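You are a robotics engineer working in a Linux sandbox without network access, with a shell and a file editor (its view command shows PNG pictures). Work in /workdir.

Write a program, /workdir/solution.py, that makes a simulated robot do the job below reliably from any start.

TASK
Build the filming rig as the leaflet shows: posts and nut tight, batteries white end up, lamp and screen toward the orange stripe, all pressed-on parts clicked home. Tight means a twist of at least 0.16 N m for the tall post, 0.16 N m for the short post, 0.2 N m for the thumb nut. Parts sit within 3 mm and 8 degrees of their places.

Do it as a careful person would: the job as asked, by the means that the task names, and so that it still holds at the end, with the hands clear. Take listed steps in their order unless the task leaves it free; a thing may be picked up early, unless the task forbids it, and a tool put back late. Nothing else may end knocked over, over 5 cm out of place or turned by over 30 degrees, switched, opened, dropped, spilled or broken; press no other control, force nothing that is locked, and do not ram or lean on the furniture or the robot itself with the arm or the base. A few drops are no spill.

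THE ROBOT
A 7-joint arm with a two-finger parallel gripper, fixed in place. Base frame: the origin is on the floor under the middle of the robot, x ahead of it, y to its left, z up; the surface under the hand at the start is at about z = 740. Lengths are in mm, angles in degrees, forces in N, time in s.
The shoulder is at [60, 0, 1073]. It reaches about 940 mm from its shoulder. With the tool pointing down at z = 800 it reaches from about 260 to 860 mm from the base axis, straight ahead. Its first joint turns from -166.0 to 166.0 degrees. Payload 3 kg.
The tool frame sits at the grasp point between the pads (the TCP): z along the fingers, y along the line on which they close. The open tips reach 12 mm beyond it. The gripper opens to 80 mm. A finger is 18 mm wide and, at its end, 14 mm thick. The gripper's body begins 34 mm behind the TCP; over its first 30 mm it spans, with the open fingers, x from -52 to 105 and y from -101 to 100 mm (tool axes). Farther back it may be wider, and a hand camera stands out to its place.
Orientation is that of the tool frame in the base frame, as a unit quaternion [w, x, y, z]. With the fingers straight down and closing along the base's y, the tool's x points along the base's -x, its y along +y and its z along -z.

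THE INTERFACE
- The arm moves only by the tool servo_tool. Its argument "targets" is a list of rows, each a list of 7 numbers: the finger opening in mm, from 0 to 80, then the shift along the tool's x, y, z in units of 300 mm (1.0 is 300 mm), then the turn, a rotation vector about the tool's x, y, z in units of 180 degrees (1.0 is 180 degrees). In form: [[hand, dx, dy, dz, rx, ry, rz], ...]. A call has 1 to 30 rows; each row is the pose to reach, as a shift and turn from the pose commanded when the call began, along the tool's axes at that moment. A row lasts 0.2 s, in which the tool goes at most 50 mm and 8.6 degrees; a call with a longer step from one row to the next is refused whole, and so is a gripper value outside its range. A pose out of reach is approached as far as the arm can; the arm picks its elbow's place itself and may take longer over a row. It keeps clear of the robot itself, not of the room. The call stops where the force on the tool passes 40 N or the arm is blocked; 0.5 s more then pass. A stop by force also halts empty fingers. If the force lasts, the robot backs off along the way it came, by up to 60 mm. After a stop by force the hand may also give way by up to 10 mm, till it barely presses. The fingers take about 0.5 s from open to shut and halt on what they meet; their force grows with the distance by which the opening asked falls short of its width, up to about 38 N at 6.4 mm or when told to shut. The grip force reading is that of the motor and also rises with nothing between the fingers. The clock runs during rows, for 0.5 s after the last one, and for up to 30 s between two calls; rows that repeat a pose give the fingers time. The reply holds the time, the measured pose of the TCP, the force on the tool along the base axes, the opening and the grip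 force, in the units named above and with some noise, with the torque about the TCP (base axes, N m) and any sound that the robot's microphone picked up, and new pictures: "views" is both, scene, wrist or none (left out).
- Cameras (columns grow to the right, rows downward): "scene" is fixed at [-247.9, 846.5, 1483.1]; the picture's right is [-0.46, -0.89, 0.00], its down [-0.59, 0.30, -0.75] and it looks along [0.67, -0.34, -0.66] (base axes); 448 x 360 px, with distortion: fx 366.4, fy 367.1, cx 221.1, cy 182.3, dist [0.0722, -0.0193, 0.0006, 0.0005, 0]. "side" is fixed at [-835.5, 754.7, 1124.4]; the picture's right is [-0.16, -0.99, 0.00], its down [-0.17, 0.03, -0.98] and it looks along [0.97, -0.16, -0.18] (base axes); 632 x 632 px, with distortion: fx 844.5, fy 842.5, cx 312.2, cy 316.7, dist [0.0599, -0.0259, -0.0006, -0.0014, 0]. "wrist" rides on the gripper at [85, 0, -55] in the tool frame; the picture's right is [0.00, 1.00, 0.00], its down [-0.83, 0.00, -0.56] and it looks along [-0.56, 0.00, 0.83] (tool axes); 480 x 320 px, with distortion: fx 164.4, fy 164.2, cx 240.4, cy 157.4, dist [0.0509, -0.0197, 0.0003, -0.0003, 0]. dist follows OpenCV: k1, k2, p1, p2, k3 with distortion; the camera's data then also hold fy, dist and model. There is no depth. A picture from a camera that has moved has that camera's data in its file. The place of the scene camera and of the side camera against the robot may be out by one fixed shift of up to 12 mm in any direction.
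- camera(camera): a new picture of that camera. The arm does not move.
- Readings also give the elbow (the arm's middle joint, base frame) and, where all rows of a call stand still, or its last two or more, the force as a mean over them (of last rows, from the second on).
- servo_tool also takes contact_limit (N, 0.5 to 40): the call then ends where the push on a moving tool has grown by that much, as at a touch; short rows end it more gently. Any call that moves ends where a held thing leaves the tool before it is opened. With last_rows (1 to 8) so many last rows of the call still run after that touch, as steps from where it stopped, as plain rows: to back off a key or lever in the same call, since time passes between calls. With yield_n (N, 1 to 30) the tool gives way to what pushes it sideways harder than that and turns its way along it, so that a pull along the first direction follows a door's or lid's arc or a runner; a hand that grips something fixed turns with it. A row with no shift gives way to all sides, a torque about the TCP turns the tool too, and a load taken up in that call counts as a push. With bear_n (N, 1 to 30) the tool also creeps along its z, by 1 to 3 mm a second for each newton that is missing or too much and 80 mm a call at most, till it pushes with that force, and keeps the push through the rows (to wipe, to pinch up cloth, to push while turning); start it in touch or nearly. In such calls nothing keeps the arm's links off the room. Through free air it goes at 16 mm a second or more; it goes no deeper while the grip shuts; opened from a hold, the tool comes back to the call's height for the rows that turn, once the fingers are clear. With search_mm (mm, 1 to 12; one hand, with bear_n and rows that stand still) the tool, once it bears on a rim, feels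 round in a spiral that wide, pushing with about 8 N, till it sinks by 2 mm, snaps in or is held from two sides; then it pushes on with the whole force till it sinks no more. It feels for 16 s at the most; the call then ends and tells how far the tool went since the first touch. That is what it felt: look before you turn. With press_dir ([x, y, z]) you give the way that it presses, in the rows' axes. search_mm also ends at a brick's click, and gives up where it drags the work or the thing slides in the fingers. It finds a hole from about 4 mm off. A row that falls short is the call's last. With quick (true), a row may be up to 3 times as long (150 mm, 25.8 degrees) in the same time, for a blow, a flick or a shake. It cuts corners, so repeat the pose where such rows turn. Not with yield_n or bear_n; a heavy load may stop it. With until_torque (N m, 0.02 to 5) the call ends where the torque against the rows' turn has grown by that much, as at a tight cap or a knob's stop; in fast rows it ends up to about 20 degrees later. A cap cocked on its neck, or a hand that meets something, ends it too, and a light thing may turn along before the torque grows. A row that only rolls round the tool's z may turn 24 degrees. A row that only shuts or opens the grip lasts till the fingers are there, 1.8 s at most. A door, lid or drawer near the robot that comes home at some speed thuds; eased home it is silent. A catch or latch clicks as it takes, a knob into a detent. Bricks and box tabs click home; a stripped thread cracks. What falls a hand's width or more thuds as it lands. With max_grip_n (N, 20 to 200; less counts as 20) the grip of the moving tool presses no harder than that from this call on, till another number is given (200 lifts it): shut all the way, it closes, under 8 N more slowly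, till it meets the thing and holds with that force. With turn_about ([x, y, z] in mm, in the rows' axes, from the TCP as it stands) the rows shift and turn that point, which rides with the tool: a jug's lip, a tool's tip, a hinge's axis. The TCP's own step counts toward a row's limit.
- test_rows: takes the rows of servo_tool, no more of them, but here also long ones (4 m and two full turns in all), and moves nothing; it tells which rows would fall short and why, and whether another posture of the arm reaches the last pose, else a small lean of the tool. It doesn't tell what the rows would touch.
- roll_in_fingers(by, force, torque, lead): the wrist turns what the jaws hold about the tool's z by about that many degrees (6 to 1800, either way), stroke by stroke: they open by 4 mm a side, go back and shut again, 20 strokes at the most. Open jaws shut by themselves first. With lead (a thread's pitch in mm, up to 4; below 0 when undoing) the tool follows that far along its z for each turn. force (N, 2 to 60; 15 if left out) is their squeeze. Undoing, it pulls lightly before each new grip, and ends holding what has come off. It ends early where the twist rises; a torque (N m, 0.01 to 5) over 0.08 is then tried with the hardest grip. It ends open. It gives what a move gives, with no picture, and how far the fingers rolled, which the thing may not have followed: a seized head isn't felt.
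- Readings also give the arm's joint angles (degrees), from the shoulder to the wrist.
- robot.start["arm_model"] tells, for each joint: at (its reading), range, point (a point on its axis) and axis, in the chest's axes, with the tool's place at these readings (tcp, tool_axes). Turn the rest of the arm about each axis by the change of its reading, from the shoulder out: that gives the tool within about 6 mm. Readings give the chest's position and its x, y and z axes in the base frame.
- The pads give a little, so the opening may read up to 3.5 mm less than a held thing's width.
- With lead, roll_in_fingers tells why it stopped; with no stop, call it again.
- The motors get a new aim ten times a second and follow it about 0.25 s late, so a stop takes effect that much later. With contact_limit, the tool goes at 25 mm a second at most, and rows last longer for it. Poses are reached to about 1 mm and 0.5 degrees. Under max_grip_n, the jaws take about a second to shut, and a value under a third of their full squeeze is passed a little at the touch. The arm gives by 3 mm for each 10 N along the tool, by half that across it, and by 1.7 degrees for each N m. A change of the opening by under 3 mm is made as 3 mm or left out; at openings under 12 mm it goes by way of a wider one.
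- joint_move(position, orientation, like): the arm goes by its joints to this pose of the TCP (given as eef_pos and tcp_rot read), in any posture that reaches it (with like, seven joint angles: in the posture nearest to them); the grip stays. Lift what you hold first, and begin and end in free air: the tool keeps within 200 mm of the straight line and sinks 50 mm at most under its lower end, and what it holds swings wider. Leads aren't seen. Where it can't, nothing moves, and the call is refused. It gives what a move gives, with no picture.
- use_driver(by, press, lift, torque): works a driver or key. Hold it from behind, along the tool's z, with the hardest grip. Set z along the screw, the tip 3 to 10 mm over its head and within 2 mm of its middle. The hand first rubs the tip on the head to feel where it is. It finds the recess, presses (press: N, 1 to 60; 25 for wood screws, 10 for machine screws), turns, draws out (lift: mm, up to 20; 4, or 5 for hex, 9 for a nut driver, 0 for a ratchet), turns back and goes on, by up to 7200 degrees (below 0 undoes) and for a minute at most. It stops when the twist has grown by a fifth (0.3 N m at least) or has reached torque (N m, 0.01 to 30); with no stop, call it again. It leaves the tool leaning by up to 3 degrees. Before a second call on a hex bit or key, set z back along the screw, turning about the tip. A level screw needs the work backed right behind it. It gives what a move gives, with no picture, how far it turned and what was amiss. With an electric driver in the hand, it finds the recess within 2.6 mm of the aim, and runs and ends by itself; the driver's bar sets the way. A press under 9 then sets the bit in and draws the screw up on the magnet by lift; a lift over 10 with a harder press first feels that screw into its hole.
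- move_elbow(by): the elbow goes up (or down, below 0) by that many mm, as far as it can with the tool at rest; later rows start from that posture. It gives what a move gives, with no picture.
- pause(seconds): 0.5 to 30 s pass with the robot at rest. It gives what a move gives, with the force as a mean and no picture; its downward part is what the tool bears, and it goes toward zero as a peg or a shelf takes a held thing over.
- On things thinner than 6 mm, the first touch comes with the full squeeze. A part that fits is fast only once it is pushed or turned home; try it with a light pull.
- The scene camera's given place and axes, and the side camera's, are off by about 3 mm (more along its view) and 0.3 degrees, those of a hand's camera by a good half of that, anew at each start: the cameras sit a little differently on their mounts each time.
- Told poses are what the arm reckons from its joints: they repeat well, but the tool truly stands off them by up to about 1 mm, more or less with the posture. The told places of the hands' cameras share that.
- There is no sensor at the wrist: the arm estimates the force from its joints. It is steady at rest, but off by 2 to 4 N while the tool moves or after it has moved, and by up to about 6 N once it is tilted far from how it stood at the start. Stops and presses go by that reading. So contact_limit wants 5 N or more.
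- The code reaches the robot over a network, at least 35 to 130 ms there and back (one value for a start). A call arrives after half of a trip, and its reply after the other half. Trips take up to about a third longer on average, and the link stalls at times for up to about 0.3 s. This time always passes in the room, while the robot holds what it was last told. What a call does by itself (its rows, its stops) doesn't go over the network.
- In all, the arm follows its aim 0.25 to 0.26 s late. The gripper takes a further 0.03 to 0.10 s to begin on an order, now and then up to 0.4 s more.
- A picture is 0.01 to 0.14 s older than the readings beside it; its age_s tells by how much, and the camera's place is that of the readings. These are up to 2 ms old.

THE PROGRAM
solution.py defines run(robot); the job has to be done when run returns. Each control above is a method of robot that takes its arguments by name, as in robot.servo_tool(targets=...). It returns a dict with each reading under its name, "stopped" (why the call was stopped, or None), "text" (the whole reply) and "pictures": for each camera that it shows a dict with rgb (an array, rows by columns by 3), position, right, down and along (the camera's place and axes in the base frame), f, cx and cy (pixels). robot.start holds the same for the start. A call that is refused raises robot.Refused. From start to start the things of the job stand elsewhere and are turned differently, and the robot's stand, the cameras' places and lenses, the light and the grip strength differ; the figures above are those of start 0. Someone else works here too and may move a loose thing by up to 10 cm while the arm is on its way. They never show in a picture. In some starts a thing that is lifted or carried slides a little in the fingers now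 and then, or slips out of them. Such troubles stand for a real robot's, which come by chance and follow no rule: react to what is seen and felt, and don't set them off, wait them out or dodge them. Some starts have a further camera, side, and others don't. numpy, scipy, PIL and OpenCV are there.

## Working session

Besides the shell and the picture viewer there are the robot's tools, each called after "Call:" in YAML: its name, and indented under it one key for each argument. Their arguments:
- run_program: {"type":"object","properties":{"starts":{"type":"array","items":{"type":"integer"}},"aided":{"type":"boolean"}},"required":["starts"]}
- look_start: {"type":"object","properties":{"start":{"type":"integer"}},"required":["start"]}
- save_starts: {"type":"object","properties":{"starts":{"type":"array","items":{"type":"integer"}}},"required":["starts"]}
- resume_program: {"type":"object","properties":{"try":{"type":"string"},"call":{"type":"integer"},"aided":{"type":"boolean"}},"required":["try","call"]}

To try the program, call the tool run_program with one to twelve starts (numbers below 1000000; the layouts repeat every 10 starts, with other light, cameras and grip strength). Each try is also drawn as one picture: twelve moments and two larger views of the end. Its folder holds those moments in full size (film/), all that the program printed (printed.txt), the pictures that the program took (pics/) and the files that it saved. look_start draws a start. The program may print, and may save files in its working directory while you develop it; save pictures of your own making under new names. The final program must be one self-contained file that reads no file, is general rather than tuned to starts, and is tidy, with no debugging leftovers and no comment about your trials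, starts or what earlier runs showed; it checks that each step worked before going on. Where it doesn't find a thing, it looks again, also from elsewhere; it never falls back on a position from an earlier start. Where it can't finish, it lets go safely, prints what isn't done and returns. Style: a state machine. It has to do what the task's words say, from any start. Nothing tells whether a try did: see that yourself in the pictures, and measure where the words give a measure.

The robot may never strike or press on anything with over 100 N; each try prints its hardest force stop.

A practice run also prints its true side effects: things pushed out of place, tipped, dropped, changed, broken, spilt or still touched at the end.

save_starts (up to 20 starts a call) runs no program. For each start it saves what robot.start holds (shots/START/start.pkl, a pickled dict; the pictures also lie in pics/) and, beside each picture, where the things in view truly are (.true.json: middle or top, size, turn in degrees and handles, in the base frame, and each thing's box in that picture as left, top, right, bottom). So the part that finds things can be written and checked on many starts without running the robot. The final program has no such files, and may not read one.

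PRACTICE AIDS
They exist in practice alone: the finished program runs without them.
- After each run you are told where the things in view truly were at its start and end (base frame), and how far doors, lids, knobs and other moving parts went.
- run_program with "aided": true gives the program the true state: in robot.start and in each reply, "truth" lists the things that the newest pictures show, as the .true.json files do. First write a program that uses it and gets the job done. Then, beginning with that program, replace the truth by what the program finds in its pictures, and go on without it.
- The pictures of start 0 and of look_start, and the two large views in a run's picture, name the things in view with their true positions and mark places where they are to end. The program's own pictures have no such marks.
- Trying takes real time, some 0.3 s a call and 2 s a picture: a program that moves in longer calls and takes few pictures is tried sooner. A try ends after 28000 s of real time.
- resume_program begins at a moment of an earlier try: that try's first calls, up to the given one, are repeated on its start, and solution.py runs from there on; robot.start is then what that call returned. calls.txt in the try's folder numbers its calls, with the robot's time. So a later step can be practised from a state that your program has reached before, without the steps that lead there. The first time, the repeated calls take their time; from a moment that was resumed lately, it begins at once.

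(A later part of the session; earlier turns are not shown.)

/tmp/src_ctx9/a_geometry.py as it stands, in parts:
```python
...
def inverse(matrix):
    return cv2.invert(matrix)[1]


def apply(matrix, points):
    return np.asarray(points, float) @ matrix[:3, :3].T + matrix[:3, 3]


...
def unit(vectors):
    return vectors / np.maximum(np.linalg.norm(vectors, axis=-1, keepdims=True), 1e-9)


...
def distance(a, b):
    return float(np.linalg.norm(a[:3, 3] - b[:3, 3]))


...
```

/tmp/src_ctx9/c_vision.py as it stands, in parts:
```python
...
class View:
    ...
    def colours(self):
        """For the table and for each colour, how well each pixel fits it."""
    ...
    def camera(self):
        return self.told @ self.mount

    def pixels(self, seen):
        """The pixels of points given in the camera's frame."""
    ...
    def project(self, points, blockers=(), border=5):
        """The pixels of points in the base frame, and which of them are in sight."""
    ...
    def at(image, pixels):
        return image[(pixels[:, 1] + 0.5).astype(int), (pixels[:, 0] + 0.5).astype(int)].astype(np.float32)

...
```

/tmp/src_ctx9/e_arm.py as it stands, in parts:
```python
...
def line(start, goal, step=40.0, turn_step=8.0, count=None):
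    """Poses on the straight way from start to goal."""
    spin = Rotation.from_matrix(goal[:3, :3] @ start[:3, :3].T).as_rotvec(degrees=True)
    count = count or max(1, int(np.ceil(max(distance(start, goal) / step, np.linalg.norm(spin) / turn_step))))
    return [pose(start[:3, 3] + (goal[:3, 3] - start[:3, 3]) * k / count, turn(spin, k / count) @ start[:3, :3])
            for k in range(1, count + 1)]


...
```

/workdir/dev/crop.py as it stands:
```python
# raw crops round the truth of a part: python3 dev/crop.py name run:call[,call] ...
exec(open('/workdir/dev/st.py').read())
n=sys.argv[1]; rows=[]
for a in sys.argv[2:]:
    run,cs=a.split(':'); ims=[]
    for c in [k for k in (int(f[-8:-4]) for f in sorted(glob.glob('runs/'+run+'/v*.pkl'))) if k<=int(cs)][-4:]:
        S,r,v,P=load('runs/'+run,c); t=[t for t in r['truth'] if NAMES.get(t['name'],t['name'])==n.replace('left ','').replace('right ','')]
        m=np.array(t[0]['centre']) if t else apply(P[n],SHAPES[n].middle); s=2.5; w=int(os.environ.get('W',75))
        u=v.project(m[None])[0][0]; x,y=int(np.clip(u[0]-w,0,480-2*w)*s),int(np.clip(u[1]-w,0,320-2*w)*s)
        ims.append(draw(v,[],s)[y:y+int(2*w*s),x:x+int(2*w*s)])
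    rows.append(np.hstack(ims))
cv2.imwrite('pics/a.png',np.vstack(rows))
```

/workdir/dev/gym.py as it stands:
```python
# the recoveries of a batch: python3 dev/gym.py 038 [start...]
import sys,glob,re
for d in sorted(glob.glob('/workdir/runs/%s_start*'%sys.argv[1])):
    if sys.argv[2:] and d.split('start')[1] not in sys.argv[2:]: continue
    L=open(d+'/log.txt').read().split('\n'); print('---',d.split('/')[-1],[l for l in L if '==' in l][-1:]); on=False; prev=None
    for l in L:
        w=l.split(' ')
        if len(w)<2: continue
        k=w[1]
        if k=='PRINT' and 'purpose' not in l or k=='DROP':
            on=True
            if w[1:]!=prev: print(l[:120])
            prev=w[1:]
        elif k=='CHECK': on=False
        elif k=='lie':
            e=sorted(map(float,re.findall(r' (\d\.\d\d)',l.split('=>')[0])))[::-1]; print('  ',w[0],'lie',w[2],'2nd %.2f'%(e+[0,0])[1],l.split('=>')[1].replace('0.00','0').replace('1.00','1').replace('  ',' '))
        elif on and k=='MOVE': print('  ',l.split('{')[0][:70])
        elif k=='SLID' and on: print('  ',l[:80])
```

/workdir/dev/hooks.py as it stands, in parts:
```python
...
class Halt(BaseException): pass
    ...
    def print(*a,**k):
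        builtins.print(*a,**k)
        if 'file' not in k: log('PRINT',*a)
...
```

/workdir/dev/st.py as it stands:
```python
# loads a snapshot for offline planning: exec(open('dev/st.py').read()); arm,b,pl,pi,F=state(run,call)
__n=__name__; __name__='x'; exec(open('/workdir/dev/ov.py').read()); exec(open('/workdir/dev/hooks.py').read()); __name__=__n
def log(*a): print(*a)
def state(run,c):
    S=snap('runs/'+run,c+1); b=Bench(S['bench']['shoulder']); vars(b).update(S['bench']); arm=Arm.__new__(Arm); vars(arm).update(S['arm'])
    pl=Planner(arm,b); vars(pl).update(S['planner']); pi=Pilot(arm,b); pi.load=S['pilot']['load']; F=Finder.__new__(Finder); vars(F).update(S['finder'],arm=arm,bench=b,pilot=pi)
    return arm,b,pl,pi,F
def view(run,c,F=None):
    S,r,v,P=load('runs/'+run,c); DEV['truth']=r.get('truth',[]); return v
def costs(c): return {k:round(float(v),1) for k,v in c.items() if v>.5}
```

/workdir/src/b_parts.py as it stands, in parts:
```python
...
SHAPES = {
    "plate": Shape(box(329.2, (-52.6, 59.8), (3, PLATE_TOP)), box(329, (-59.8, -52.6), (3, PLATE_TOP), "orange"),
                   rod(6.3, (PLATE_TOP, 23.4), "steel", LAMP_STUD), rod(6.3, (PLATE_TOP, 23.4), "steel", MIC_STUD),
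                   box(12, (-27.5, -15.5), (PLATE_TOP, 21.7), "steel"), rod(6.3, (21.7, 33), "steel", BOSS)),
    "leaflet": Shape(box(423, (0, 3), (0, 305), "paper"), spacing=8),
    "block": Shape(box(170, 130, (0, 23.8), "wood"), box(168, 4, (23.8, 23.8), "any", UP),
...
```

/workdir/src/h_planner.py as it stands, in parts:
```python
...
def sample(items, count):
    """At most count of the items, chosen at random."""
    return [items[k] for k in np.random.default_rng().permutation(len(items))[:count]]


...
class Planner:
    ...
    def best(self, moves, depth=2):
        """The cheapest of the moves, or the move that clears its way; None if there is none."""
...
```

Call:
run_program:
  starts: [130,131,132,133,134,135,136,137,138]
  aided: true

```text
start 130: the program ran to its end; ended at 1535 s after 530 calls; force stops 0; side effects: none; picture: runs/047_start130/film.png
truly, at the start (base frame, mm): rig plate middle [494.0, 590.0, 757.0], turned -41.0 degrees; phone cradle middle [188.0, 840.0, 788.0], turned -18.0 degrees; smartphone middle [778.0, 441.0, 781.0], turned -46.0 degrees; microphone middle [746.0, 340.0, 795.0], turned -46.0 degrees; lamp filter middle [744.0, 407.0, 790.0], turned -46.0 degrees; battery middle [670.0, 419.0, 770.0], turned -46.0 degrees; battery middle [704.0, 383.0, 770.0], turned -46.0 degrees; tall post middle [308.0, 758.0, 776.0], turned 128.0 degrees; short post middle [467.0, 385.0, 764.0], turned 115.0 degrees; thumb nut middle [343.0, 506.0, 749.0], turned 169.0 degrees; video lamp middle [348.0, 834.0, 777.0], turned -63.0 degrees; battery cover middle [249.0, 557.0, 749.0], turned -57.0 degrees; top clamp middle [423.0, 461.0, 751.0], turned -35.0 degrees; microphone holder middle [566.0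, 308.0, 762.0], turned -35.0 degrees; windscreen middle [698.0, 268.0, 762.0], turned -76.0 degrees
truly, at the end (base frame, mm): rig plate middle [493.0, 590.0, 757.0], turned -41.0 degrees; phone cradle middle [491.0, 588.0, 799.0], turned -40.0 degrees; smartphone middle [708.0, 523.0, 751.0], turned -34.0 degrees; microphone middle [719.0, 330.0, 795.0], turned -31.0 degrees; lamp filter middle [382.0, 670.0, 861.0], turned -41.0 degrees; battery middle [388.0, 700.0, 873.0], turned -15.0 degrees; battery middle [412.0, 679.0, 873.0], turned 48.0 degrees; tall post middle [398.0, 687.0, 788.0], turned 118.0 degrees; short post middle [601.0, 509.0, 775.0], turned 121.0 degrees; thumb nut middle [478.0, 574.0, 772.0], turned -73.0 degrees; video lamp middle [395.0, 684.0, 849.0], turned -41.0 degrees; battery cover middle [400.0, 690.0, 896.0], turned -41.0 degrees; top clamp middle [423.0, 461.0, 751.0], turned -35.0 degrees; microphone holder middle [601.0, 509.0, 809.0], turned -17.0 degrees; windscreen middle [698.0, 268.0, 762.0], turned -76.0 degrees; parts block middle [700.0, 394.0, 752.0], turned -32.0 degrees
phone, carry: dropped on purpose
phone, plan: no way to go on was found
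phone, plan: no way to go on was found
phone, plan: no way to go on was found
phone, plan: no way to go on was found
phone, plan: no way to go on was found
phone, plan: no way to go on was found
Not done: phone, microphone, windscreen, clamp

start 131: the program ran to its end; ended at 2108 s after 836 calls; force stops 0; side effects: none; picture: runs/047_start131/film.png
truly, at the start (base frame, mm): rig plate middle [515.0, 620.0, 757.0], turned -61.0 degrees; phone cradle middle [151.0, 801.0, 788.0], turned -86.0 degrees; smartphone middle [813.0, 439.0, 781.0], turned -51.0 degrees; microphone middle [772.0, 342.0, 795.0], turned -51.0 degrees; lamp filter middle [775.0, 409.0, 790.0], turned -51.0 degrees; battery middle [703.0, 427.0, 770.0], turned -51.0 degrees; battery middle [734.0, 388.0, 770.0], turned -51.0 degrees; tall post middle [252.0, 750.0, 776.0], turned 121.0 degrees; short post middle [422.0, 368.0, 764.0], turned 156.0 degrees; thumb nut middle [331.0, 487.0, 749.0], turned 156.0 degrees; video lamp middle [378.0, 834.0, 777.0], turned -52.0 degrees; battery cover middle [201.0, 653.0, 749.0], turned -44.0 degrees; top clamp middle [431.0, 498.0, 751.0], turned -63.0 degrees; microphone holder middle [605.0, 401.0, 762.0], turned -29.0 degrees; windscreen middle [710.0, 293.0, 762.0], turned -10.0 degrees; parts block middle [775.0, 409.0, 752.0], turned -51.0 degrees
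truly, at the end (base frame, mm): rig plate middle [504.0, 584.0, 757.0], turned -51.0 degrees; phone cradle middle [502.0, 583.0, 799.0], turned -51.0 degrees; smartphone middle [519.0, 598.0, 798.0], turned -51.0 degrees; microphone middle [597.0, 486.0, 855.0], turned -35.0 degrees; lamp filter middle [410.0, 681.0, 861.0], turned -50.0 degrees; battery middle [418.0, 710.0, 873.0], turned 39.0 degrees; battery middle [439.0, 685.0, 873.0], turned 37.0 degrees; tall post middle [426.0, 695.0, 788.0], turned 103.0 degrees; short post middle [598.0, 487.0, 775.0], turned 152.0 degrees; thumb nut middle [487.0, 570.0, 772.0], turned -178.0 degrees; video lamp middle [423.0, 693.0, 849.0], turned -50.0 degrees; battery cover middle [429.0, 698.0, 896.0], turned -50.0 degrees; top clamp middle [523.0, 600.0, 838.0], turned -51.0 degrees; microphone holder middle [598.0, 487.0, 809.0], turned -20.0 degrees; windscreen middle [597.0, 486.0, 899.0], turned -2.0 degrees; parts block middle [762.0, 413.0, 752.0], turned -50.0 degrees
nut, carry: the arm was stopped on its way: stopped in row 19: the held thing left the tool; the commanded pose is now the measured one
nut, carry: the arm was stopped on its way: stopped in row 24: the held thing left the tool; the commanded pose is now the measured one
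phone, carry: dropped on purpose
phone, carry: the arm was stopped on its way: stopped in row 4: the held thing left the tool; the commanded pose is now the measured one
phone, check: the phone sits off its place
The rig is built.

start 132: the program ran to its end; ended at 1561 s after 642 calls; force stops 0; side effects: none; picture: runs/047_start132/film.png
truly, at the start (base frame, mm): rig plate middle [473.0, 589.0, 757.0], turned -43.0 degrees; phone cradle middle [172.0, 745.0, 788.0], turned -71.0 degrees; smartphone middle [743.0, 474.0, 781.0], turned -42.0 degrees; microphone middle [717.0, 372.0, 795.0], turned -42.0 degrees; lamp filter middle [710.0, 438.0, 790.0], turned -42.0 degrees; battery middle [636.0, 446.0, 770.0], turned -42.0 degrees; battery middle [673.0, 412.0, 770.0], turned -42.0 degrees; tall post middle [452.0, 772.0, 776.0], turned 120.0 degrees; short post middle [563.0, 322.0, 764.0], turned 105.0 degrees; thumb nut middle [323.0, 544.0, 749.0], turned 131.0 degrees; video lamp middle [353.0, 820.0, 777.0], turned -59.0 degrees; battery cover middle [278.0, 792.0, 749.0], turned -25.0 degrees; top clamp middle [412.0, 458.0, 751.0], turned -47.0 degrees; microphone holder middle [632.0, 339.0, 762.0], turned -32.0 degrees; windscreen middle [668.0, 204.0, 762.0], turned -49.0 degrees
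truly, at the end (base frame, mm): rig plate middle [473.0, 588.0, 757.0], turned -43.0 degrees; phone cradle middle [472.0, 586.0, 799.0], turned -43.0 degrees; smartphone middle [487.0, 604.0, 798.0], turned -43.0 degrees; microphone middle [579.0, 504.0, 855.0], turned -28.0 degrees; lamp filter middle [366.0, 671.0, 861.0], turned -43.0 degrees; battery middle [372.0, 702.0, 873.0], turned 47.0 degrees; battery middle [395.0, 679.0, 873.0], turned 46.0 degrees; tall post middle [381.0, 688.0, 788.0], turned 94.0 degrees; short post middle [579.0, 504.0, 775.0], turned 112.0 degrees; thumb nut middle [458.0, 572.0, 772.0], turned -110.0 degrees; video lamp middle [378.0, 685.0, 849.0], turned -43.0 degrees; battery cover middle [384.0, 691.0, 896.0], turned -42.0 degrees; top clamp middle [490.0, 606.0, 838.0], turned -43.0 degrees; microphone holder middle [579.0, 504.0, 809.0], turned -15.0 degrees; windscreen middle [579.0, 504.0, 899.0], turned -17.0 degrees; parts block middle [699.0, 437.0, 752.0], turned -42.0 degrees
phone, carry: dropped on purpose
The rig is built.

start 133: the program ran to its end; ended at 1612 s after 622 calls; force stops 0; side effects: none; picture: runs/047_start133/film.png
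truly, at the start (base frame, mm): rig plate middle [511.0, 604.0, 757.0], turned -39.0 degrees; phone cradle middle [233.0, 826.0, 788.0], turned -95.0 degrees; smartphone middle [817.0, 451.0, 781.0], turned -53.0 degrees; microphone middle [773.0, 355.0, 795.0], turned -53.0 degrees; lamp filter middle [779.0, 422.0, 790.0], turned -53.0 degrees; battery middle [706.0, 443.0, 770.0], turned -53.0 degrees; battery middle [737.0, 403.0, 770.0], turned -53.0 degrees; tall post middle [291.0, 740.0, 776.0], turned 133.0 degrees; short post middle [510.0, 305.0, 764.0], turned 115.0 degrees; thumb nut middle [322.0, 546.0, 749.0], turned 145.0 degrees; video lamp middle [381.0, 827.0, 777.0], turned -19.0 degrees; battery cover middle [327.0, 615.0, 749.0], turned -52.0 degrees; top clamp middle [387.0, 520.0, 751.0], turned -34.0 degrees; microphone holder middle [540.0, 404.0, 762.0], turned -70.0 degrees; windscreen middle [613.0, 359.0, 762.0], turned -83.0 degrees
truly, at the end (base frame, mm): rig plate middle [510.0, 604.0, 757.0], turned -39.0 degrees; phone cradle middle [509.0, 601.0, 799.0], turned -39.0 degrees; smartphone middle [522.0, 619.0, 798.0], turned -38.0 degrees; microphone middle [621.0, 526.0, 855.0], turned -8.0 degrees; lamp filter middle [397.0, 679.0, 861.0], turned -39.0 degrees; battery middle [402.0, 709.0, 873.0], turned 6.0 degrees; battery middle [426.0, 689.0, 873.0], turned 30.0 degrees; tall post middle [411.0, 696.0, 788.0], turned 127.0 degrees; short post middle [621.0, 527.0, 775.0], turned 123.0 degrees; thumb nut middle [496.0, 587.0, 772.0], turned -92.0 degrees; video lamp middle [409.0, 693.0, 849.0], turned -39.0 degrees; battery cover middle [414.0, 699.0, 896.0], turned -39.0 degrees; top clamp middle [526.0, 622.0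, 838.0], turned -38.0 degrees; microphone holder middle [621.0, 527.0, 809.0], turned -78.0 degrees; windscreen middle [621.0, 526.0, 899.0], turned -33.0 degrees; parts block middle [781.0, 408.0, 752.0], turned -53.0 degrees
phone, carry: dropped on purpose
The rig is built.

start 134: the program ran to its end; ended at 1781 s after 717 calls; force stops 0; side effects: none; picture: runs/047_start134/film.png
truly, at the start (base frame, mm): rig plate middle [530.0, 577.0, 757.0], turned -40.0 degrees; phone cradle middle [183.0, 769.0, 788.0], turned -78.0 degrees; smartphone middle [788.0, 418.0, 781.0], turned -56.0 degrees; microphone middle [739.0, 324.0, 795.0], turned -56.0 degrees; lamp filter middle [748.0, 391.0, 790.0], turned -56.0 degrees; battery middle [677.0, 415.0, 770.0], turned -56.0 degrees; battery middle [705.0, 374.0, 770.0], turned -56.0 degrees; tall post middle [426.0, 786.0, 776.0], turned 131.0 degrees; short post middle [477.0, 420.0, 764.0], turned 170.0 degrees; thumb nut middle [332.0, 511.0, 749.0], turned 136.0 degrees; video lamp middle [353.0, 835.0, 777.0], turned -21.0 degrees; battery cover middle [353.0, 725.0, 749.0], turned -39.0 degrees; top clamp middle [431.0, 455.0, 751.0], turned -77.0 degrees; microphone holder middle [482.0, 351.0, 762.0], turned -61.0 degrees; windscreen middle [572.0, 229.0, 762.0], turned -36.0 degrees
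truly, at the end (base frame, mm): rig plate middle [529.0, 577.0, 757.0], turned -40.0 degrees; phone cradle middle [527.0, 576.0, 799.0], turned -40.0 degrees; smartphone middle [541.0, 595.0, 798.0], turned 140.0 degrees; microphone middle [638.0, 499.0, 855.0], turned -40.0 degrees; lamp filter middle [417.0, 654.0, 861.0], turned -40.0 degrees; battery middle [422.0, 685.0, 873.0], turned 50.0 degrees; battery middle [447.0, 664.0, 873.0], turned 45.0 degrees; tall post middle [432.0, 672.0, 788.0], turned 107.0 degrees; short post middle [639.0, 498.0, 775.0], turned -169.0 degrees; thumb nut middle [515.0, 560.0, 772.0], turned -101.0 degrees; video lamp middle [429.0, 669.0, 849.0], turned -40.0 degrees; battery cover middle [434.0, 675.0, 896.0], turned -39.0 degrees; top clamp middle [544.0, 596.0, 838.0], turned -40.0 degrees; microphone holder middle [639.0, 498.0, 809.0], turned -72.0 degrees; windscreen middle [638.0, 499.0, 899.0], turned -32.0 degrees; parts block middle [739.0, 389.0, 752.0], turned -56.0 degrees
phone, carry: dropped on purpose
The rig is built.

start 135: the program ran to its end; ended at 1734 s after 593 calls; force stops 0; side effects: none; picture: runs/047_start135/film.png
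truly, at the start (base frame, mm): rig plate middle [508.0, 594.0, 757.0], turned -52.0 degrees; phone cradle middle [193.0, 822.0, 788.0], turned -55.0 degrees; smartphone middle [810.0, 438.0, 781.0], turned -38.0 degrees; microphone middle [792.0, 334.0, 795.0], turned -38.0 degrees; lamp filter middle [780.0, 400.0, 790.0], turned -38.0 degrees; battery middle [705.0, 401.0, 770.0], turned -38.0 degrees; battery middle [745.0, 371.0, 770.0], turned -38.0 degrees; tall post middle [315.0, 687.0, 776.0], turned 123.0 degrees; short post middle [552.0, 375.0, 764.0], turned 145.0 degrees; thumb nut middle [325.0, 550.0, 749.0], turned 155.0 degrees; video lamp middle [355.0, 826.0, 777.0], turned -34.0 degrees; battery cover middle [211.0, 642.0, 749.0], turned -45.0 degrees; top clamp middle [431.0, 485.0, 751.0], turned -46.0 degrees; microphone holder middle [453.0, 328.0, 762.0], turned -34.0 degrees; windscreen middle [641.0, 189.0, 762.0], turned -48.0 degrees
truly, at the end (base frame, mm): rig plate middle [520.0, 567.0, 757.0], turned -51.0 degrees; phone cradle middle [518.0, 565.0, 799.0], turned -50.0 degrees; smartphone middle [747.0, 491.0, 744.0], turned -37.0 degrees; microphone middle [728.0, 282.0, 795.0], turned -36.0 degrees; lamp filter middle [425.0, 665.0, 861.0], turned -50.0 degrees; battery middle [435.0, 692.0, 873.0], turned 26.0 degrees; battery middle [454.0, 668.0, 873.0], turned 39.0 degrees; tall post middle [442.0, 678.0, 788.0], turned 104.0 degrees; short post middle [613.0, 469.0, 775.0], turned 157.0 degrees; thumb nut middle [503.0, 553.0, 772.0], turned -98.0 degrees; video lamp middle [439.0, 675.0, 849.0], turned -51.0 degrees; battery cover middle [445.0, 680.0, 896.0], turned -50.0 degrees; top clamp middle [431.0, 485.0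, 751.0], turned -46.0 degrees; microphone holder middle [614.0, 469.0, 809.0], turned -39.0 degrees; windscreen middle [641.0, 189.0, 762.0], turned -48.0 degrees; parts block middle [714.0, 348.0, 752.0], turned -37.0 degrees
phone, carry: dropped on purpose
phone, plan: no way to go on was found
phone, plan: no way to go on was found
phone, plan: no way to go on was found
phone, plan: no way to go on was found
phone, plan: no way to go on was found
phone, plan: no way to go on was found
Not done: phone, microphone, windscreen, clamp

start 136: the program ran to its end; ended at 1717 s after 603 calls; force stops 0; side effects: none; picture: runs/047_start136/film.png
truly, at the start (base frame, mm): rig plate middle [527.0, 611.0, 757.0], turned -48.0 degrees; phone cradle middle [173.0, 778.0, 788.0], turned -81.0 degrees; smartphone middle [792.0, 434.0, 781.0], turned -33.0 degrees; microphone middle [783.0, 329.0, 795.0], turned -33.0 degrees; lamp filter middle [766.0, 394.0, 790.0], turned -33.0 degrees; battery middle [691.0, 389.0, 770.0], turned -33.0 degrees; battery middle [733.0, 362.0, 770.0], turned -33.0 degrees; tall post middle [263.0, 745.0, 776.0], turned 148.0 degrees; short post middle [606.0, 392.0, 764.0], turned 129.0 degrees; thumb nut middle [313.0, 488.0, 749.0], turned 102.0 degrees; video lamp middle [382.0, 790.0, 777.0], turned -47.0 degrees; battery cover middle [255.0, 552.0, 749.0], turned -43.0 degrees; top clamp middle [342.0, 580.0, 751.0], turned -53.0 degrees; microphone holder middle [581.0, 344.0, 762.0], turned -29.0 degrees; windscreen middle [658.0, 315.0, 762.0], turned -38.0 degrees
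truly, at the end (base frame, mm): rig plate middle [529.0, 588.0, 757.0], turned -43.0 degrees; phone cradle middle [527.0, 586.0, 799.0], turned -43.0 degrees; smartphone middle [688.0, 578.0, 750.0], turned -52.0 degrees; microphone middle [744.0, 284.0, 795.0], turned -30.0 degrees; lamp filter middle [423.0, 671.0, 861.0], turned -43.0 degrees; battery middle [428.0, 702.0, 873.0], turned 0.0 degrees; battery middle [453.0, 680.0, 873.0], turned 44.0 degrees; tall post middle [438.0, 688.0, 788.0], turned 106.0 degrees; short post middle [634.0, 503.0, 775.0], turned 149.0 degrees; thumb nut middle [514.0, 572.0, 772.0], turned -140.0 degrees; video lamp middle [435.0, 685.0, 849.0], turned -43.0 degrees; battery cover middle [441.0, 691.0, 896.0], turned -43.0 degrees; top clamp middle [342.0, 580.0, 751.0], turned -53.0 degrees; microphone holder middle [634.0, 503.0, 809.0], turned -13.0 degrees; windscreen middle [555.0, 261.0, 762.0], turned -39.0 degrees; leaflet middle [660.0, 804.0, 873.0], turned -45.0 degrees
left battery, carry: the arm was stopped on its way: stopped in row 6: the held thing left the tool; the commanded pose is now the measured one
phone, carry: dropped on purpose
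phone, plan: no way to go on was found
phone, plan: no way to go on was found
phone, plan: no way to go on was found
phone, plan: no way to go on was found
phone, plan: no way to go on was found
phone, plan: no way to go on was found
Not done: phone, microphone, windscreen, clamp

start 137: the program ran to its end; ended at 4102 s after 1131 calls; force stops 0; side effects: none; picture: runs/047_start137/film.png
truly, at the start (base frame, mm): rig plate middle [660.0, 150.0, 757.0], turned -90.0 degrees; phone cradle middle [604.0, 525.0, 788.0], turned -86.0 degrees; smartphone middle [805.0, -193.0, 781.0], turned -59.0 degrees; microphone middle [751.0, -284.0, 795.0], turned -59.0 degrees; lamp filter middle [763.0, -218.0, 790.0], turned -59.0 degrees; battery middle [694.0, -190.0, 770.0], turned -59.0 degrees; battery middle [720.0, -233.0, 770.0], turned -59.0 degrees; tall post middle [602.0, 363.0, 776.0], turned 99.0 degrees; short post middle [386.0, 18.0, 764.0], turned 84.0 degrees; thumb nut middle [475.0, 265.0, 749.0], turned 78.0 degrees; video lamp middle [675.0, 384.0, 777.0], turned -106.0 degrees; battery cover middle [497.0, 347.0, 749.0], turned -123.0 degrees; top clamp middle [542.0, 236.0, 751.0], turned -107.0 degrees; microphone holder middle [536.0, -109.0, 762.0], turned -85.0 degrees; windscreen middle [410.0, -151.0, 762.0], turned -70.0 degrees
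truly, at the end (base frame, mm): rig plate middle [660.0, 150.0, 757.0], turned -90.0 degrees; phone cradle middle [658.0, 150.0, 799.0], turned -90.0 degrees; smartphone middle [795.0, -202.0, 792.0], turned -59.0 degrees; microphone middle [752.0, -285.0, 795.0], turned -59.0 degrees; lamp filter middle [648.0, 286.0, 861.0], turned -90.0 degrees; battery middle [674.0, 301.0, 873.0], turned -16.0 degrees; battery middle [674.0, 269.0, 873.0], turned -1.0 degrees; tall post middle [670.0, 285.0, 788.0], turned 100.0 degrees; short post middle [670.0, 15.0, 775.0], turned 86.0 degrees; thumb nut middle [638.0, 150.0, 772.0], turned -179.0 degrees; video lamp middle [666.0, 285.0, 849.0], turned -90.0 degrees; battery cover middle [674.0, 285.0, 896.0], turned -91.0 degrees; top clamp middle [542.0, 236.0, 751.0], turned -107.0 degrees; microphone holder middle [670.0, 15.0, 809.0], turned -71.0 degrees; windscreen middle [410.0, -151.0, 762.0], turned -70.0 degrees; parts block middle [765.0, -219.0, 752.0], turned -59.0 degrees
phone, carry: dropped on purpose
phone, plan: not found: phone
phone, plan: not found: phone
phone, plan: not found: phone
phone, plan: not found: phone
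phone, plan: not found: phone
phone, grip: the fingers met something on their way to the phone
Not done: phone, microphone, windscreen, clamp

start 138: the program ran to its end; ended at 1677 s after 575 calls; force stops 0; side effects: none; picture: runs/047_start138/film.png
truly, at the start (base frame, mm): rig plate middle [507.0, 581.0, 757.0], turned -39.0 degrees; phone cradle middle [277.0, 845.0, 788.0], turned -39.0 degrees; smartphone middle [792.0, 447.0, 781.0], turned -43.0 degrees; microphone middle [765.0, 345.0, 795.0], turned -43.0 degrees; lamp filter middle [759.0, 412.0, 790.0], turned -43.0 degrees; battery middle [685.0, 420.0, 770.0], turned -43.0 degrees; battery middle [721.0, 386.0, 770.0], turned -43.0 degrees; tall post middle [340.0, 701.0, 776.0], turned 127.0 degrees; short post middle [472.0, 318.0, 764.0], turned 106.0 degrees; thumb nut middle [311.0, 541.0, 749.0], turned 99.0 degrees; video lamp middle [368.0, 794.0, 777.0], turned -49.0 degrees; battery cover middle [269.0, 594.0, 749.0], turned -56.0 degrees; top clamp middle [471.0, 445.0, 751.0], turned -64.0 degrees; microphone holder middle [592.0, 298.0, 762.0], turned -31.0 degrees; windscreen middle [652.0, 335.0, 762.0], turned -62.0 degrees
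truly, at the end (base frame, mm): rig plate middle [507.0, 580.0, 757.0], turned -39.0 degrees; phone cradle middle [506.0, 578.0, 799.0], turned -39.0 degrees; smartphone middle [684.0, 504.0, 762.0], turned 110.0 degrees; microphone middle [702.0, 307.0, 795.0], turned -43.0 degrees; lamp filter middle [395.0, 656.0, 861.0], turned -39.0 degrees; battery middle [399.0, 686.0, 873.0], turned 51.0 degrees; battery middle [423.0, 666.0, 873.0], turned 51.0 degrees; tall post middle [409.0, 673.0, 788.0], turned 120.0 degrees; short post middle [618.0, 503.0, 775.0], turned 99.0 degrees; thumb nut middle [493.0, 563.0, 772.0], turned -153.0 degrees; video lamp middle [406.0, 670.0, 849.0], turned -39.0 degrees; battery cover middle [411.0, 677.0, 896.0], turned -38.0 degrees; top clamp middle [471.0, 445.0, 751.0], turned -64.0 degrees; microphone holder middle [618.0, 503.0, 809.0], turned -25.0 degrees; windscreen middle [537.0, 327.0, 762.0], turned -60.0 degrees; parts block middle [696.0, 374.0, 752.0], turned -43.0 degrees
phone, carry: dropped on purpose
phone, plan: no way to go on was found
phone, plan: no way to go on was found
phone, plan: no way to go on was found
phone, plan: no way to go on was found
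phone, plan: no way to go on was found
phone, plan: no way to go on was found
Not done: phone, microphone, windscreen, clamp
```

```bash
cd /workdir; export OMP_NUM_THREADS=1 OPENBLAS_NUM_THREADS=1; for s in 134 131 132 133 130 135 136 138; do echo "-- $s"; python3 dev/gym.py 047 $s | sed -n '/DROP phone/,$p' | cut -c1-150 | head -$([ $s = 131 ] && echo 22 || echo 9); done; python3 dev/gym.py 047 137 | sed -n '/DROP phone/,$p' | cut -c1-150 | awk '$5>0.12 || $6>0.12 || /MOVE|PRINT/' | head -20; grep -A12 "MOVE MOUNT phone" runs/047_start134/log.txt | tail -13 | cut -c1-170
```

```text
-- 134
#501 DROP phone row 3 foot 126 w 0.0
   #512 lie phone 2nd 0.14  0.20 up(0 0.33 0.94) at(717 386 798) ERR(8.9 -14.8 6.4 y-0.5 t18/19)
   #520 lie phone 2nd 0.15  0.28 up(0 0.31 -0.95) at(706 399 799) ERR(-2.3 -1.9 7.2 y-0.5 t18/162)
   #520 MOVE TURN phone (37, 0, 12) lean 165 
   #551 lie phone 2nd 0.17  0.39 up(1 -0 -0) at(552 33 814) ERR(-1.2 0.6 1.0 y89.5 t90/90)
   #551 MOVE TURN phone (37, 0, 59) lean 90 
   #572 lie phone 2nd 0.24  0.41 up(1 -0 0) at(599 5 814) ERR(-0.7 0.3 1.0 y89.6 t90/90)
   #572 MOVE TURN phone (37, 0, 59) lean 90 
   #595 lie phone 2nd 0.33  0.34 up(1 -0 -0) at(619 5 814) ERR(0.1 0.2 1.0 y88.5 t90/90)
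-- 131
#603 DROP phone row 9 foot 125 w 0.0
   #614 lie phone 2nd 0.46  0.51 up(0 0 1) at(580 551 787) ERR(-0.5 -0.0 0.9 y-0.3)
   #622 lie phone 2nd 0.40  0.44 up(0 0 1) at(580 551 787) ERR(-0.7 -0.3 0.9 y-0.2)
   #622 MOVE MOUNT phone (-37, 0, 59) lean 0 
#632 PRINT phone, carry: the arm was stopped on its way: stopped in row 4: the held thing left the tool; the commanded p
   #643 lie phone 2nd 0.43  0.52 up(0 0 1) at(555 588 787) ERR(-0.3 0.0 0.9 y0.6)
   #651 lie phone 2nd 0.25  0.38 up(0 -0 -1) at(555 588 787) ERR(0.3 -0.0 0.9 y55.0 t0/180)
   #651 MOVE TURN phone (-37, 0, 12) lean 0 
   #678 lie phone 2nd 0.39  0.42 up(-0 0 1) at(265 436 776) ERR(-0.3 -0.1 0.7 y-0.1)
   #678 MOVE MOUNT phone (37, 0, 59) lean 0 
#706 PRINT phone, check: the phone sits off its place
   #718 lie phone 2nd 0.52  0.64 up(-0 0.01 1) at(521 595 798) cradle ERR(-0.5 0.4 -0.3 y-0.0)
   #718 MOVE MOUNT phone (37, 0, 59) lean 0 
#834 PRINT The rig is built.
-- 132
#503 DROP phone row 1 foot 126 w 0.0
   #512 lie phone 2nd 0.09  0.66 up(0 -0.01 1) at(703 451 782) block ERR(-1.1 -1.0 0.5 y-0.2)
   #520 lie phone 2nd 0.11  0.47 up(-0 0.01 1) at(703 451 782) block ERR(-1.1 -0.8 0.5 y-0.1)
   #520 MOVE MOUNT phone (-37, 0, 59) lean 0 
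   #535 SLID phone ERR(0.1 -2.0 -3.0 y-0.2)
#640 PRINT The rig is built.
-- 133
#464 DROP phone row 0 foot 126 w 0.0
   #473 lie phone 2nd 0.08  0.61 up(0 -0.01 1) at(754 381 782) block ERR(-0.2 0.3 0.8 y0.3)
   #481 lie phone 2nd 0.10  0.36 up(0 -0.01 1) at(754 381 782) block ERR(-0.4 0.4 0.8 y0.2)
   #481 MOVE MOUNT phone (-37, 0, 59) lean 0 
#621 PRINT The rig is built.
-- 130
#461 DROP phone row 4 foot 126 w 0.0
   #472 lie phone 2nd 0.34  0.47 up(-0.02 -0.99 -0.15) at(708 522 751) ERR(-0.0 -1.1 -0.1 y1.6 t98/99)
   #478 lie phone 2nd 0.34  0.48 up(-0.02 -0.99 -0.15) at(708 522 751) ERR(0.3 -0.6 -0.4 y1.0 t98/99)
#478 PRINT phone, plan: no way to go on was found
   #488 lie phone 2nd 0.31  0.49 up(-0.02 -0.99 -0.15) at(708 522 751) ERR(0.3 -0.6 -0.4 y1.1 t98/99)
   #498 lie phone 2nd 0.32  0.49 up(-0.02 -0.99 -0.15) at(708 522 751) ERR(0.4 -0.6 -0.4 y1.0 t98/99)
   #508 lie phone 2nd 0.32  0.49 up(-0.02 -0.99 -0.15) at(708 522 751) ERR(0.2 -0.7 -0.3 y1.0 t98/99)
   #518 lie phone 2nd 0.31  0.49 up(-0.02 -0.99 -0.15) at(708 522 750) ERR(0.3 -0.6 -0.5 y1.1 t98/99)
   #528 lie phone 2nd 0.32  0.48 up(-0.02 -0.99 -0.15) at(708 522 750) ERR(0.3 -0.5 -0.6 y1.1 t98/99)
-- 135
#478 DROP phone row 5 foot 126 w 0.0
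   #489 lie phone 2nd 0.41  0.49 up(0 -1 -0) at(740 485 744) ERR(-0.2 -0.3 0.3 y-0.3 t90/90)
   #495 lie phone 2nd 0.38  0.48 up(0 -1 0) at(740 485 744) ERR(0.0 0.1 0.3 y-0.3 t90/90)
   #495 MOVE NUDGE phone (0, 0, 0) lean 109 
   #512 lie phone 2nd 0.42  0.51 up(0 -1 0) at(742 489 744) ERR(0.3 0.0 0.3 y-0.1 t90/90)
   #518 lie phone 2nd 0.39  0.50 up(0 -1 0) at(742 489 744) ERR(0.2 0.2 0.3 y-0.1 t90/90)
   #518 MOVE NUDGE phone (0, 0, 0) lean 109 
   #535 lie phone 2nd 0.43  0.51 up(0 -1 -0) at(747 491 744) ERR(-0.2 0.1 0.3 y-0.0 t90/90)
   #541 lie phone 2nd 0.41  0.50 up(0 -1 0) at(747 491 744) ERR(-0.1 0.2 0.3 y-0.0 t90/90)
-- 136
#534 DROP phone row 8 foot 126 w 0.0
   #545 lie phone 2nd 0.33  0.46 up(0 -0.99 -0.16) at(688 579 751) ERR(-0.0 0.9 1.1 y-0.5 t99/99)
   #551 lie phone 2nd 0.33  0.44 up(-0 -0.99 -0.17) at(689 580 750) ERR(1.3 2.0 0.3 y-0.8 t99/100)
#551 PRINT phone, plan: no way to go on was found
   #561 lie phone 2nd 0.32  0.40 up(-0 -0.99 -0.16) at(689 580 750) ERR(1.1 1.7 0.4 y-1.1 t99/99)
   #571 lie phone 2nd 0.30  0.44 up(0 -0.99 -0.17) at(689 580 751) ERR(1.1 1.7 0.7 y-1.0 t99/100)
   #581 lie phone 2nd 0.32  0.43 up(0 -0.99 -0.16) at(689 580 750) ERR(1.3 2.0 0.2 y-1.2 t99/99)
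   #591 lie phone 2nd 0.33  0.43 up(0 -0.99 -0.17) at(689 580 750) ERR(1.2 1.8 0.4 y-1.0 t99/100)
   #601 lie phone 2nd 0.32  0.44 up(-0 -0.99 -0.16) at(689 580 750) ERR(1.1 1.8 0.3 y-0.9 t99/99)
-- 138
#505 DROP phone row 5 foot 127 w 0.0
   #517 lie phone 2nd 0.03  0.43 up(0.13 -0.96 -0.24) at(685 504 763) ERR(1.4 -0.4 0.8 y-10.0 t76/104)
   #523 lie phone 2nd 0.41  0.48 up(-0.13 -0.96 0.23) at(685 504 763) ERR(1.2 -0.3 0.9 y5.5 t76/77)
#523 PRINT phone, plan: no way to go on was found
   #533 lie phone 2nd 0.39  0.45 up(-0.13 -0.96 0.23) at(685 504 763) ERR(1.3 -0.3 1.0 y5.5 t76/77)
   #543 lie phone 2nd 0.38  0.45 up(-0.13 -0.96 0.23) at(685 504 763) ERR(1.3 -0.3 0.8 y5.5 t76/77)
   #553 lie phone 2nd 0.05  0.38 up(0.13 -0.96 -0.23) at(686 504 763) ERR(1.6 -0.3 0.7 y-10.2 t76/103)
   #563 lie phone 2nd 0.40  0.45 up(-0.13 -0.96 0.23) at(685 504 763) ERR(1.4 -0.3 0.7 y5.5 t76/76)
   #573 lie phone 2nd 0.39  0.45 up(-0.13 -0.96 0.23) at(685 504 763) ERR(1.3 -0.3 1.0 y5.6 t76/76)
#432 DROP phone row 1 foot 156 w 0.0
   #443 lie phone 2nd 0.15  0.15 up(-0.03 0.45 -0.89) at(791 -202 801) ERR(-1.9 -1.0 8.5 y-8.6 t26/153)
#561 PRINT phone, plan: not found: phone
   #571 lie phone 2nd 0.21  0.22 up(0.03 0.42 0.91) at(787 -192 796) ERR(-6.1 9.5 4.2 y-0.3 t26/25)
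   #697 lie phone 2nd 0.12  0.13 up(0 0.35 0.94) at(796 -201 799) ERR(2.9 -0.3 6.5 y0.1 t26/20)
   #835 lie phone 2nd 0.17  0.17 up(0.03 0.45 0.89) at(778 -184 801) ERR(-14.8 16.7 9.1 y-0.2 t26/27)
   #931 lie phone 2nd 0.16  0.18 up(0.01 0.45 -0.89) at(790 -202 800) ERR(-2.8 -1.5 7.7 y1.5 t26/153)
   #973 lie phone 2nd 0.32  0.32 up(0 0 -1) at(785 -211 800) ERR(-8.2 -10.1 8.0 y59.0 t26/180)
   #982 lie phone 2nd 0.08  0.13 up(0.03 0.48 0.88) at(784 -192 802) ERR(-9.2 8.6 10.5 y-0.2 t26/29)
   #1067 lie phone 2nd 0.06  0.23 up(-0.01 0.43 0.90) at(793 -201 795) ERR(0.0 -0.3 3.4 y-0.0 t26/25)
   #1110 lie phone 2nd 0.14  0.15 up(-0 0 -1) at(788 -215 800) ERR(-5.4 -14.1 8.0 y59.0 t26/180)
   #1119 lie phone 2nd 0.12  0.16 up(-0.04 0.51 -0.86) at(800 -219 800) ERR(7.1 -17.8 8.5 y-9.0 t26/149)
   #1119 MOVE NUDGE phone (0, 0, 0) lean 169 
#1127 PRINT phone, grip: the fingers met something on their way to the phone
#1127 PRINT Not done: phone, microphone, windscreen, clamp
#595 MOVE MOUNT phone (58, 0, 59) lean 45 {'grip': 7, 'lean': 15, 'roll': 2, 'holder': 4, 'reach': 4}
#598 refit phone s0.79 n62 c1.00 d(-1.3 1.0 0.0|-0.0 0.0 1.9) ERR(-1.3 0.0 1.0 y-89.6 t90/90)
#598 refit phone s0.80 n62 c1.00 d(-0.0 0.0 0.0|-0.0 0.0 0.0) ERR(-1.3 0.0 1.0 y-89.6 t90/90)
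#601 gripped 8.2 [-0.2  0.2  0.1] [ 1. -2. -1.]
#604 held phone s0.36 n42 c0.67 d(1.4 0.0 0.1|0.0 0.0 -0.0) s0 0.30 c0 0.67 w8.2 ERR(0.1 -0.4 1.8 y0.1 t180/0) ERR(0.8 -1.0 0.7 y0.1 t180/0)
#604 refit plate s0.53 n165 c0.59 d(-0.2 0.3 -0.0|0.0 0.0 0.2) ERR(-1.2 0.5 2.0 y0.4)
#604 refit cradle s0.66 n50 c0.56 d(0.0 0.1 -0.0|-0.0 0.0 -0.4) ERR(-0.8 -0.0 0.9 y-0.2)
#613 lowered [-0.4  0.3  1.2] [ 0. -3.  3.]
#620 refit plate s0.58 n2307 c0.81 d(0.1 -0.6 0.0|0.0 -0.0 -0.2) ERR(-1.1 -0.1 2.0 y0.1)
#620 CHECK phone s0.56 n721 c0.95 d(-1.2 0.7 -2.6|0.0 -0.0 0.5) ERR(0.3 -0.3 -1.1 y0.1 t180/0)
#620 == PLAN microphone real 1401s sim 1623
#620 MOVE MOUNT microphone (0, 0, 86) lean 0 {'itself': 2}
#622 refit block s0.74 n521 c0.85 d(-0.1 0.1 0.0|-0.0 0.0 -0.8) ERR(-0.6 -0.0 0.9 y0.3)
```

```bash
cd /workdir; export OMP_NUM_THREADS=1 OPENBLAS_NUM_THREADS=1; args=""; for s in 130 135 136 138; do c=$(grep "lie phone" runs/047_start$s/log.txt | tail -1 | cut -d' ' -f1 | tr -d '#'); args="$args 047_start$s:$c"; done; c=$(grep "lie phone" runs/047_start137/log.txt | tail -1 | cut -d' ' -f1 | tr -d '#'); sed -i 's/ims.append(draw(v,\[\],s)\[y/ims.append(cv2.resize(np.asarray(r["pictures"]["wrist"]["rgb"])[...,::-1].astype("uint8"),None,fx=s,fy=s,interpolation=cv2.INTER_CUBIC)[y/; s/; s=2.5; w=/; s=float(os.environ.get("S",2.5)); w=/' dev/crop.py; S=1 W=150 python3 dev/crop.py phone $args 047_start137:$c
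```

```text
(no output)
```

View /workdir/pics/a.png

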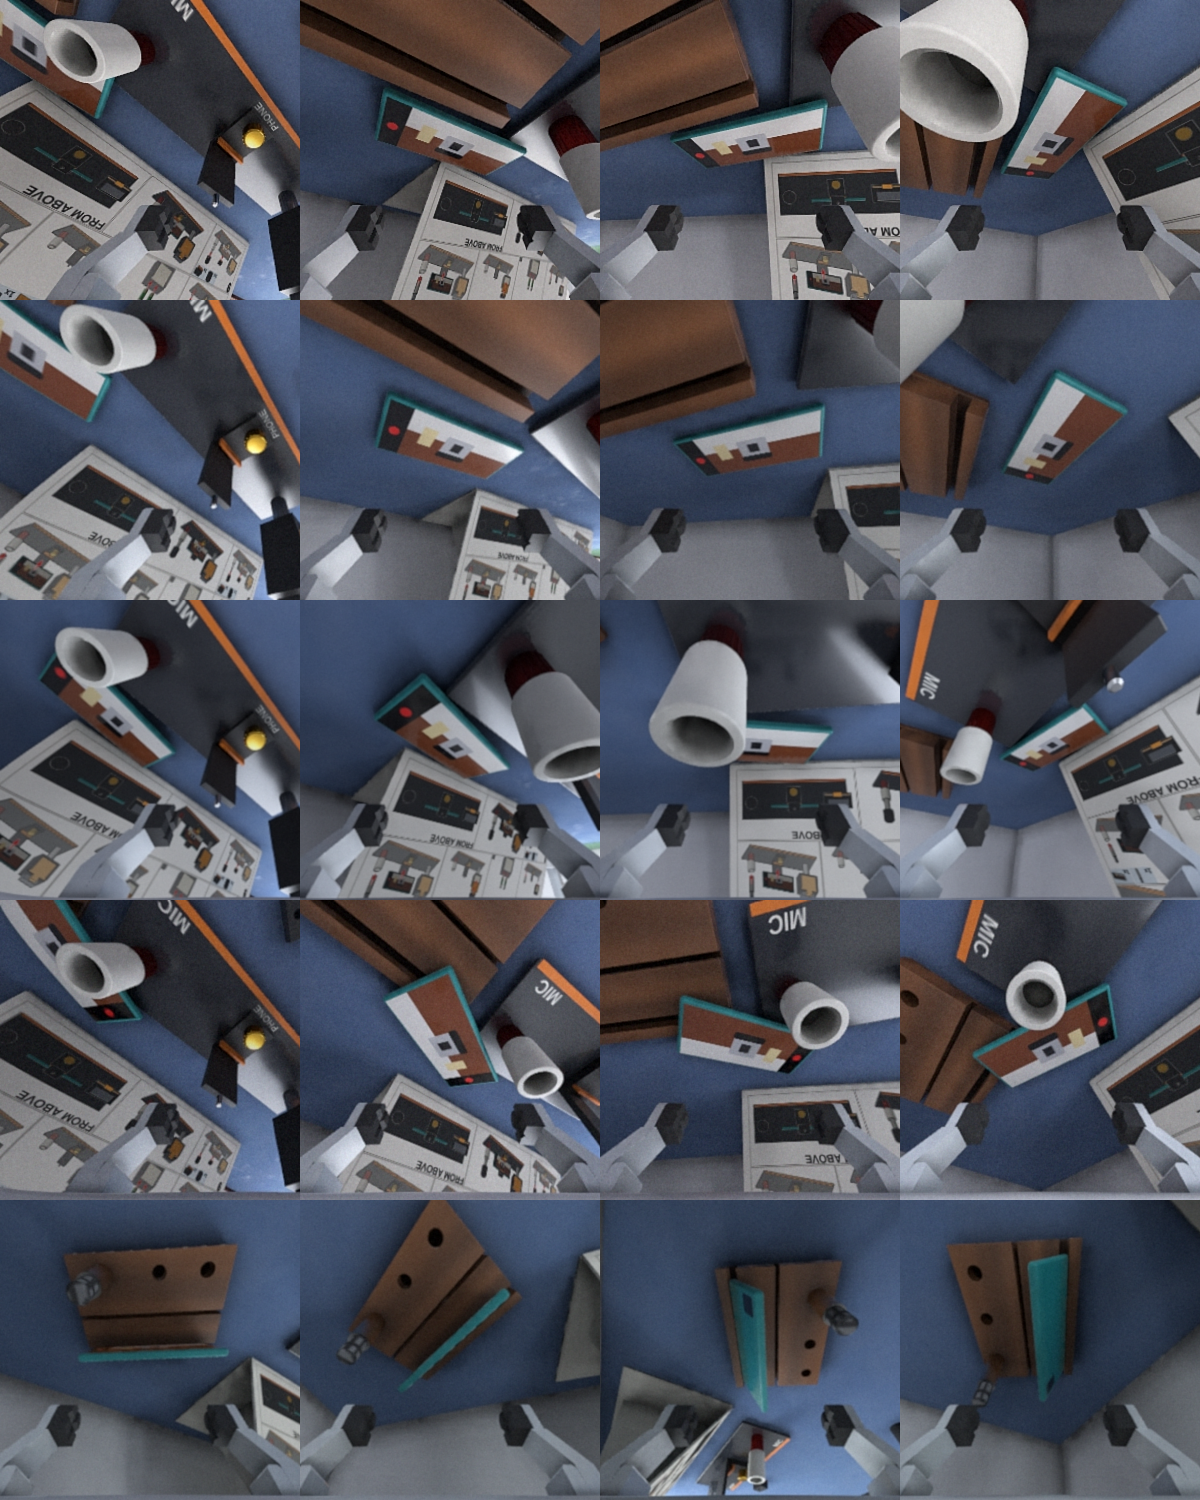

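```bash
cd /workdir; export OMP_NUM_THREADS=1 OPENBLAS_NUM_THREADS=1; cat > dev/scr.py <<'E'
exec(open('/workdir/dev/st.py').read())
import re
rows=[]
for run in ('047_start131','047_start132','047_start133','046_start121','046_start125','046_start128'):
    c=int(re.findall(r'#(\d+) CHECK phone',open('runs/'+run+'/log.txt').read())[-1])
    arm,b,pl,pi,F=state(run,c); P=b.places['phone']; best=None
    for k in [k for k in (int(f[-8:-4]) for f in sorted(glob.glob('runs/'+run+'/v*.pkl'))) if c-10<k<=c+40]:
        v=view(run,k); e=unit(apply(inverse(P),v.camera[:3,3])-(0,0,35)); sc=-e[1]/distance(v.camera,P)*v.project(apply(P,SHAPES['phone'].corners))[1].mean()
        if best is None or sc>best[0]: best=sc,v
    v=best[1]; x,z=np.meshgrid(np.arange(-80,80,1/3),np.arange(75,-5,-1/3)); pts=apply(P,np.c_[x.ravel(),np.full(x.size,-4.1),z.ravel()])
    px=v.pixels(apply(inverse(v.camera),pts)).reshape(*x.shape,2); im=(np.sqrt(np.abs(v.sample(v.light,px,cv2.INTER_CUBIC))).clip(0,1)*255).astype('uint8')[...,::-1].copy()
    for g in range(-70,71,10): cv2.line(im,((g+80)*3,0),((g+80)*3,6 if g%50 else 12),(0,0,255))
    for g in range(0,71,10): cv2.line(im,(0,(75-g)*3),(8,(75-g)*3),(0,0,255))
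    rows.append(im)
    for nm,(xa,xb,za,zb) in dict(sky=(-65,-25,45,64),ground=(-65,-25,6,22),panel=(54,66,48,64)).items():
        m=(x>xa)&(x<xb)&(z>za)&(z<zb); print(run[-3:],nm,{c:round(float(v.at(v.colours[c],px[m].clip(0,(479,319))).mean()),2) for c in ('white','paper','steel','wood','orange','red','dark')})
cv2.imwrite('pics/a.png',np.vstack([np.hstack(rows[i:i+2]) for i in (0,2,4)]))
E
python3 dev/scr.py
```

```text
131 sky {'white': 0.0, 'paper': 0.0, 'steel': 0.0, 'wood': 0.54, 'orange': 0.99, 'red': 0.0, 'dark': 0.0}
131 ground {'white': 0.93, 'paper': 1.0, 'steel': 1.0, 'wood': 0.0, 'orange': 0.0, 'red': 0.0, 'dark': 0.45}
131 panel {'white': 0.25, 'paper': 0.5, 'steel': 0.25, 'wood': 0.0, 'orange': 0.0, 'red': 0.0, 'dark': 0.83}
132 sky {'white': 0.0, 'paper': 0.0, 'steel': 0.0, 'wood': 0.57, 'orange': 0.96, 'red': 0.0, 'dark': 0.0}
132 ground {'white': 0.91, 'paper': 0.99, 'steel': 1.0, 'wood': 0.0, 'orange': 0.0, 'red': 0.0, 'dark': 0.45}
132 panel {'white': 0.25, 'paper': 0.51, 'steel': 0.25, 'wood': 0.0, 'orange': 0.0, 'red': 0.0, 'dark': 0.85}
133 sky {'white': 0.0, 'paper': 0.0, 'steel': 0.0, 'wood': 0.26, 'orange': 1.0, 'red': 0.0, 'dark': 0.0}
133 ground {'white': 0.91, 'paper': 1.0, 'steel': 1.0, 'wood': 0.0, 'orange': 0.0, 'red': 0.0, 'dark': 0.45}
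133 panel {'white': 0.15, 'paper': 0.31, 'steel': 0.15, 'wood': 0.0, 'orange': 0.0, 'red': 0.0, 'dark': 0.51}
121 sky {'white': 0.0, 'paper': 0.0, 'steel': 0.0, 'wood': 0.47, 'orange': 0.99, 'red': 0.0, 'dark': 0.0}
121 ground {'white': 0.93, 'paper': 0.99, 'steel': 1.0, 'wood': 0.0, 'orange': 0.0, 'red': 0.0, 'dark': 0.45}
121 panel {'white': 0.12, 'paper': 0.25, 'steel': 0.12, 'wood': 0.0, 'orange': 0.0, 'red': 0.0, 'dark': 0.41}
125 sky {'white': 0.0, 'paper': 0.0, 'steel': 0.0, 'wood': 0.67, 'orange': 0.98, 'red': 0.0, 'dark': 0.0}
125 ground {'white': 1.0, 'paper': 1.0, 'steel': 1.0, 'wood': 0.0, 'orange': 0.0, 'red': 0.0, 'dark': 0.45}
125 panel {'white': 0.22, 'paper': 0.44, 'steel': 0.22, 'wood': 0.0, 'orange': 0.0, 'red': 0.0, 'dark': 0.73}
128 sky {'white': 0.0, 'paper': 0.0, 'steel': 0.0, 'wood': 0.59, 'orange': 0.98, 'red': 0.0, 'dark': 0.0}
128 ground {'white': 0.87, 'paper': 0.98, 'steel': 1.0, 'wood': 0.0, 'orange': 0.0, 'red': 0.0, 'dark': 0.45}
128 panel {'white': 0.25, 'paper': 0.49, 'steel': 0.25, 'wood': 0.0, 'orange': 0.0, 'red': 0.0, 'dark': 0.82}
```

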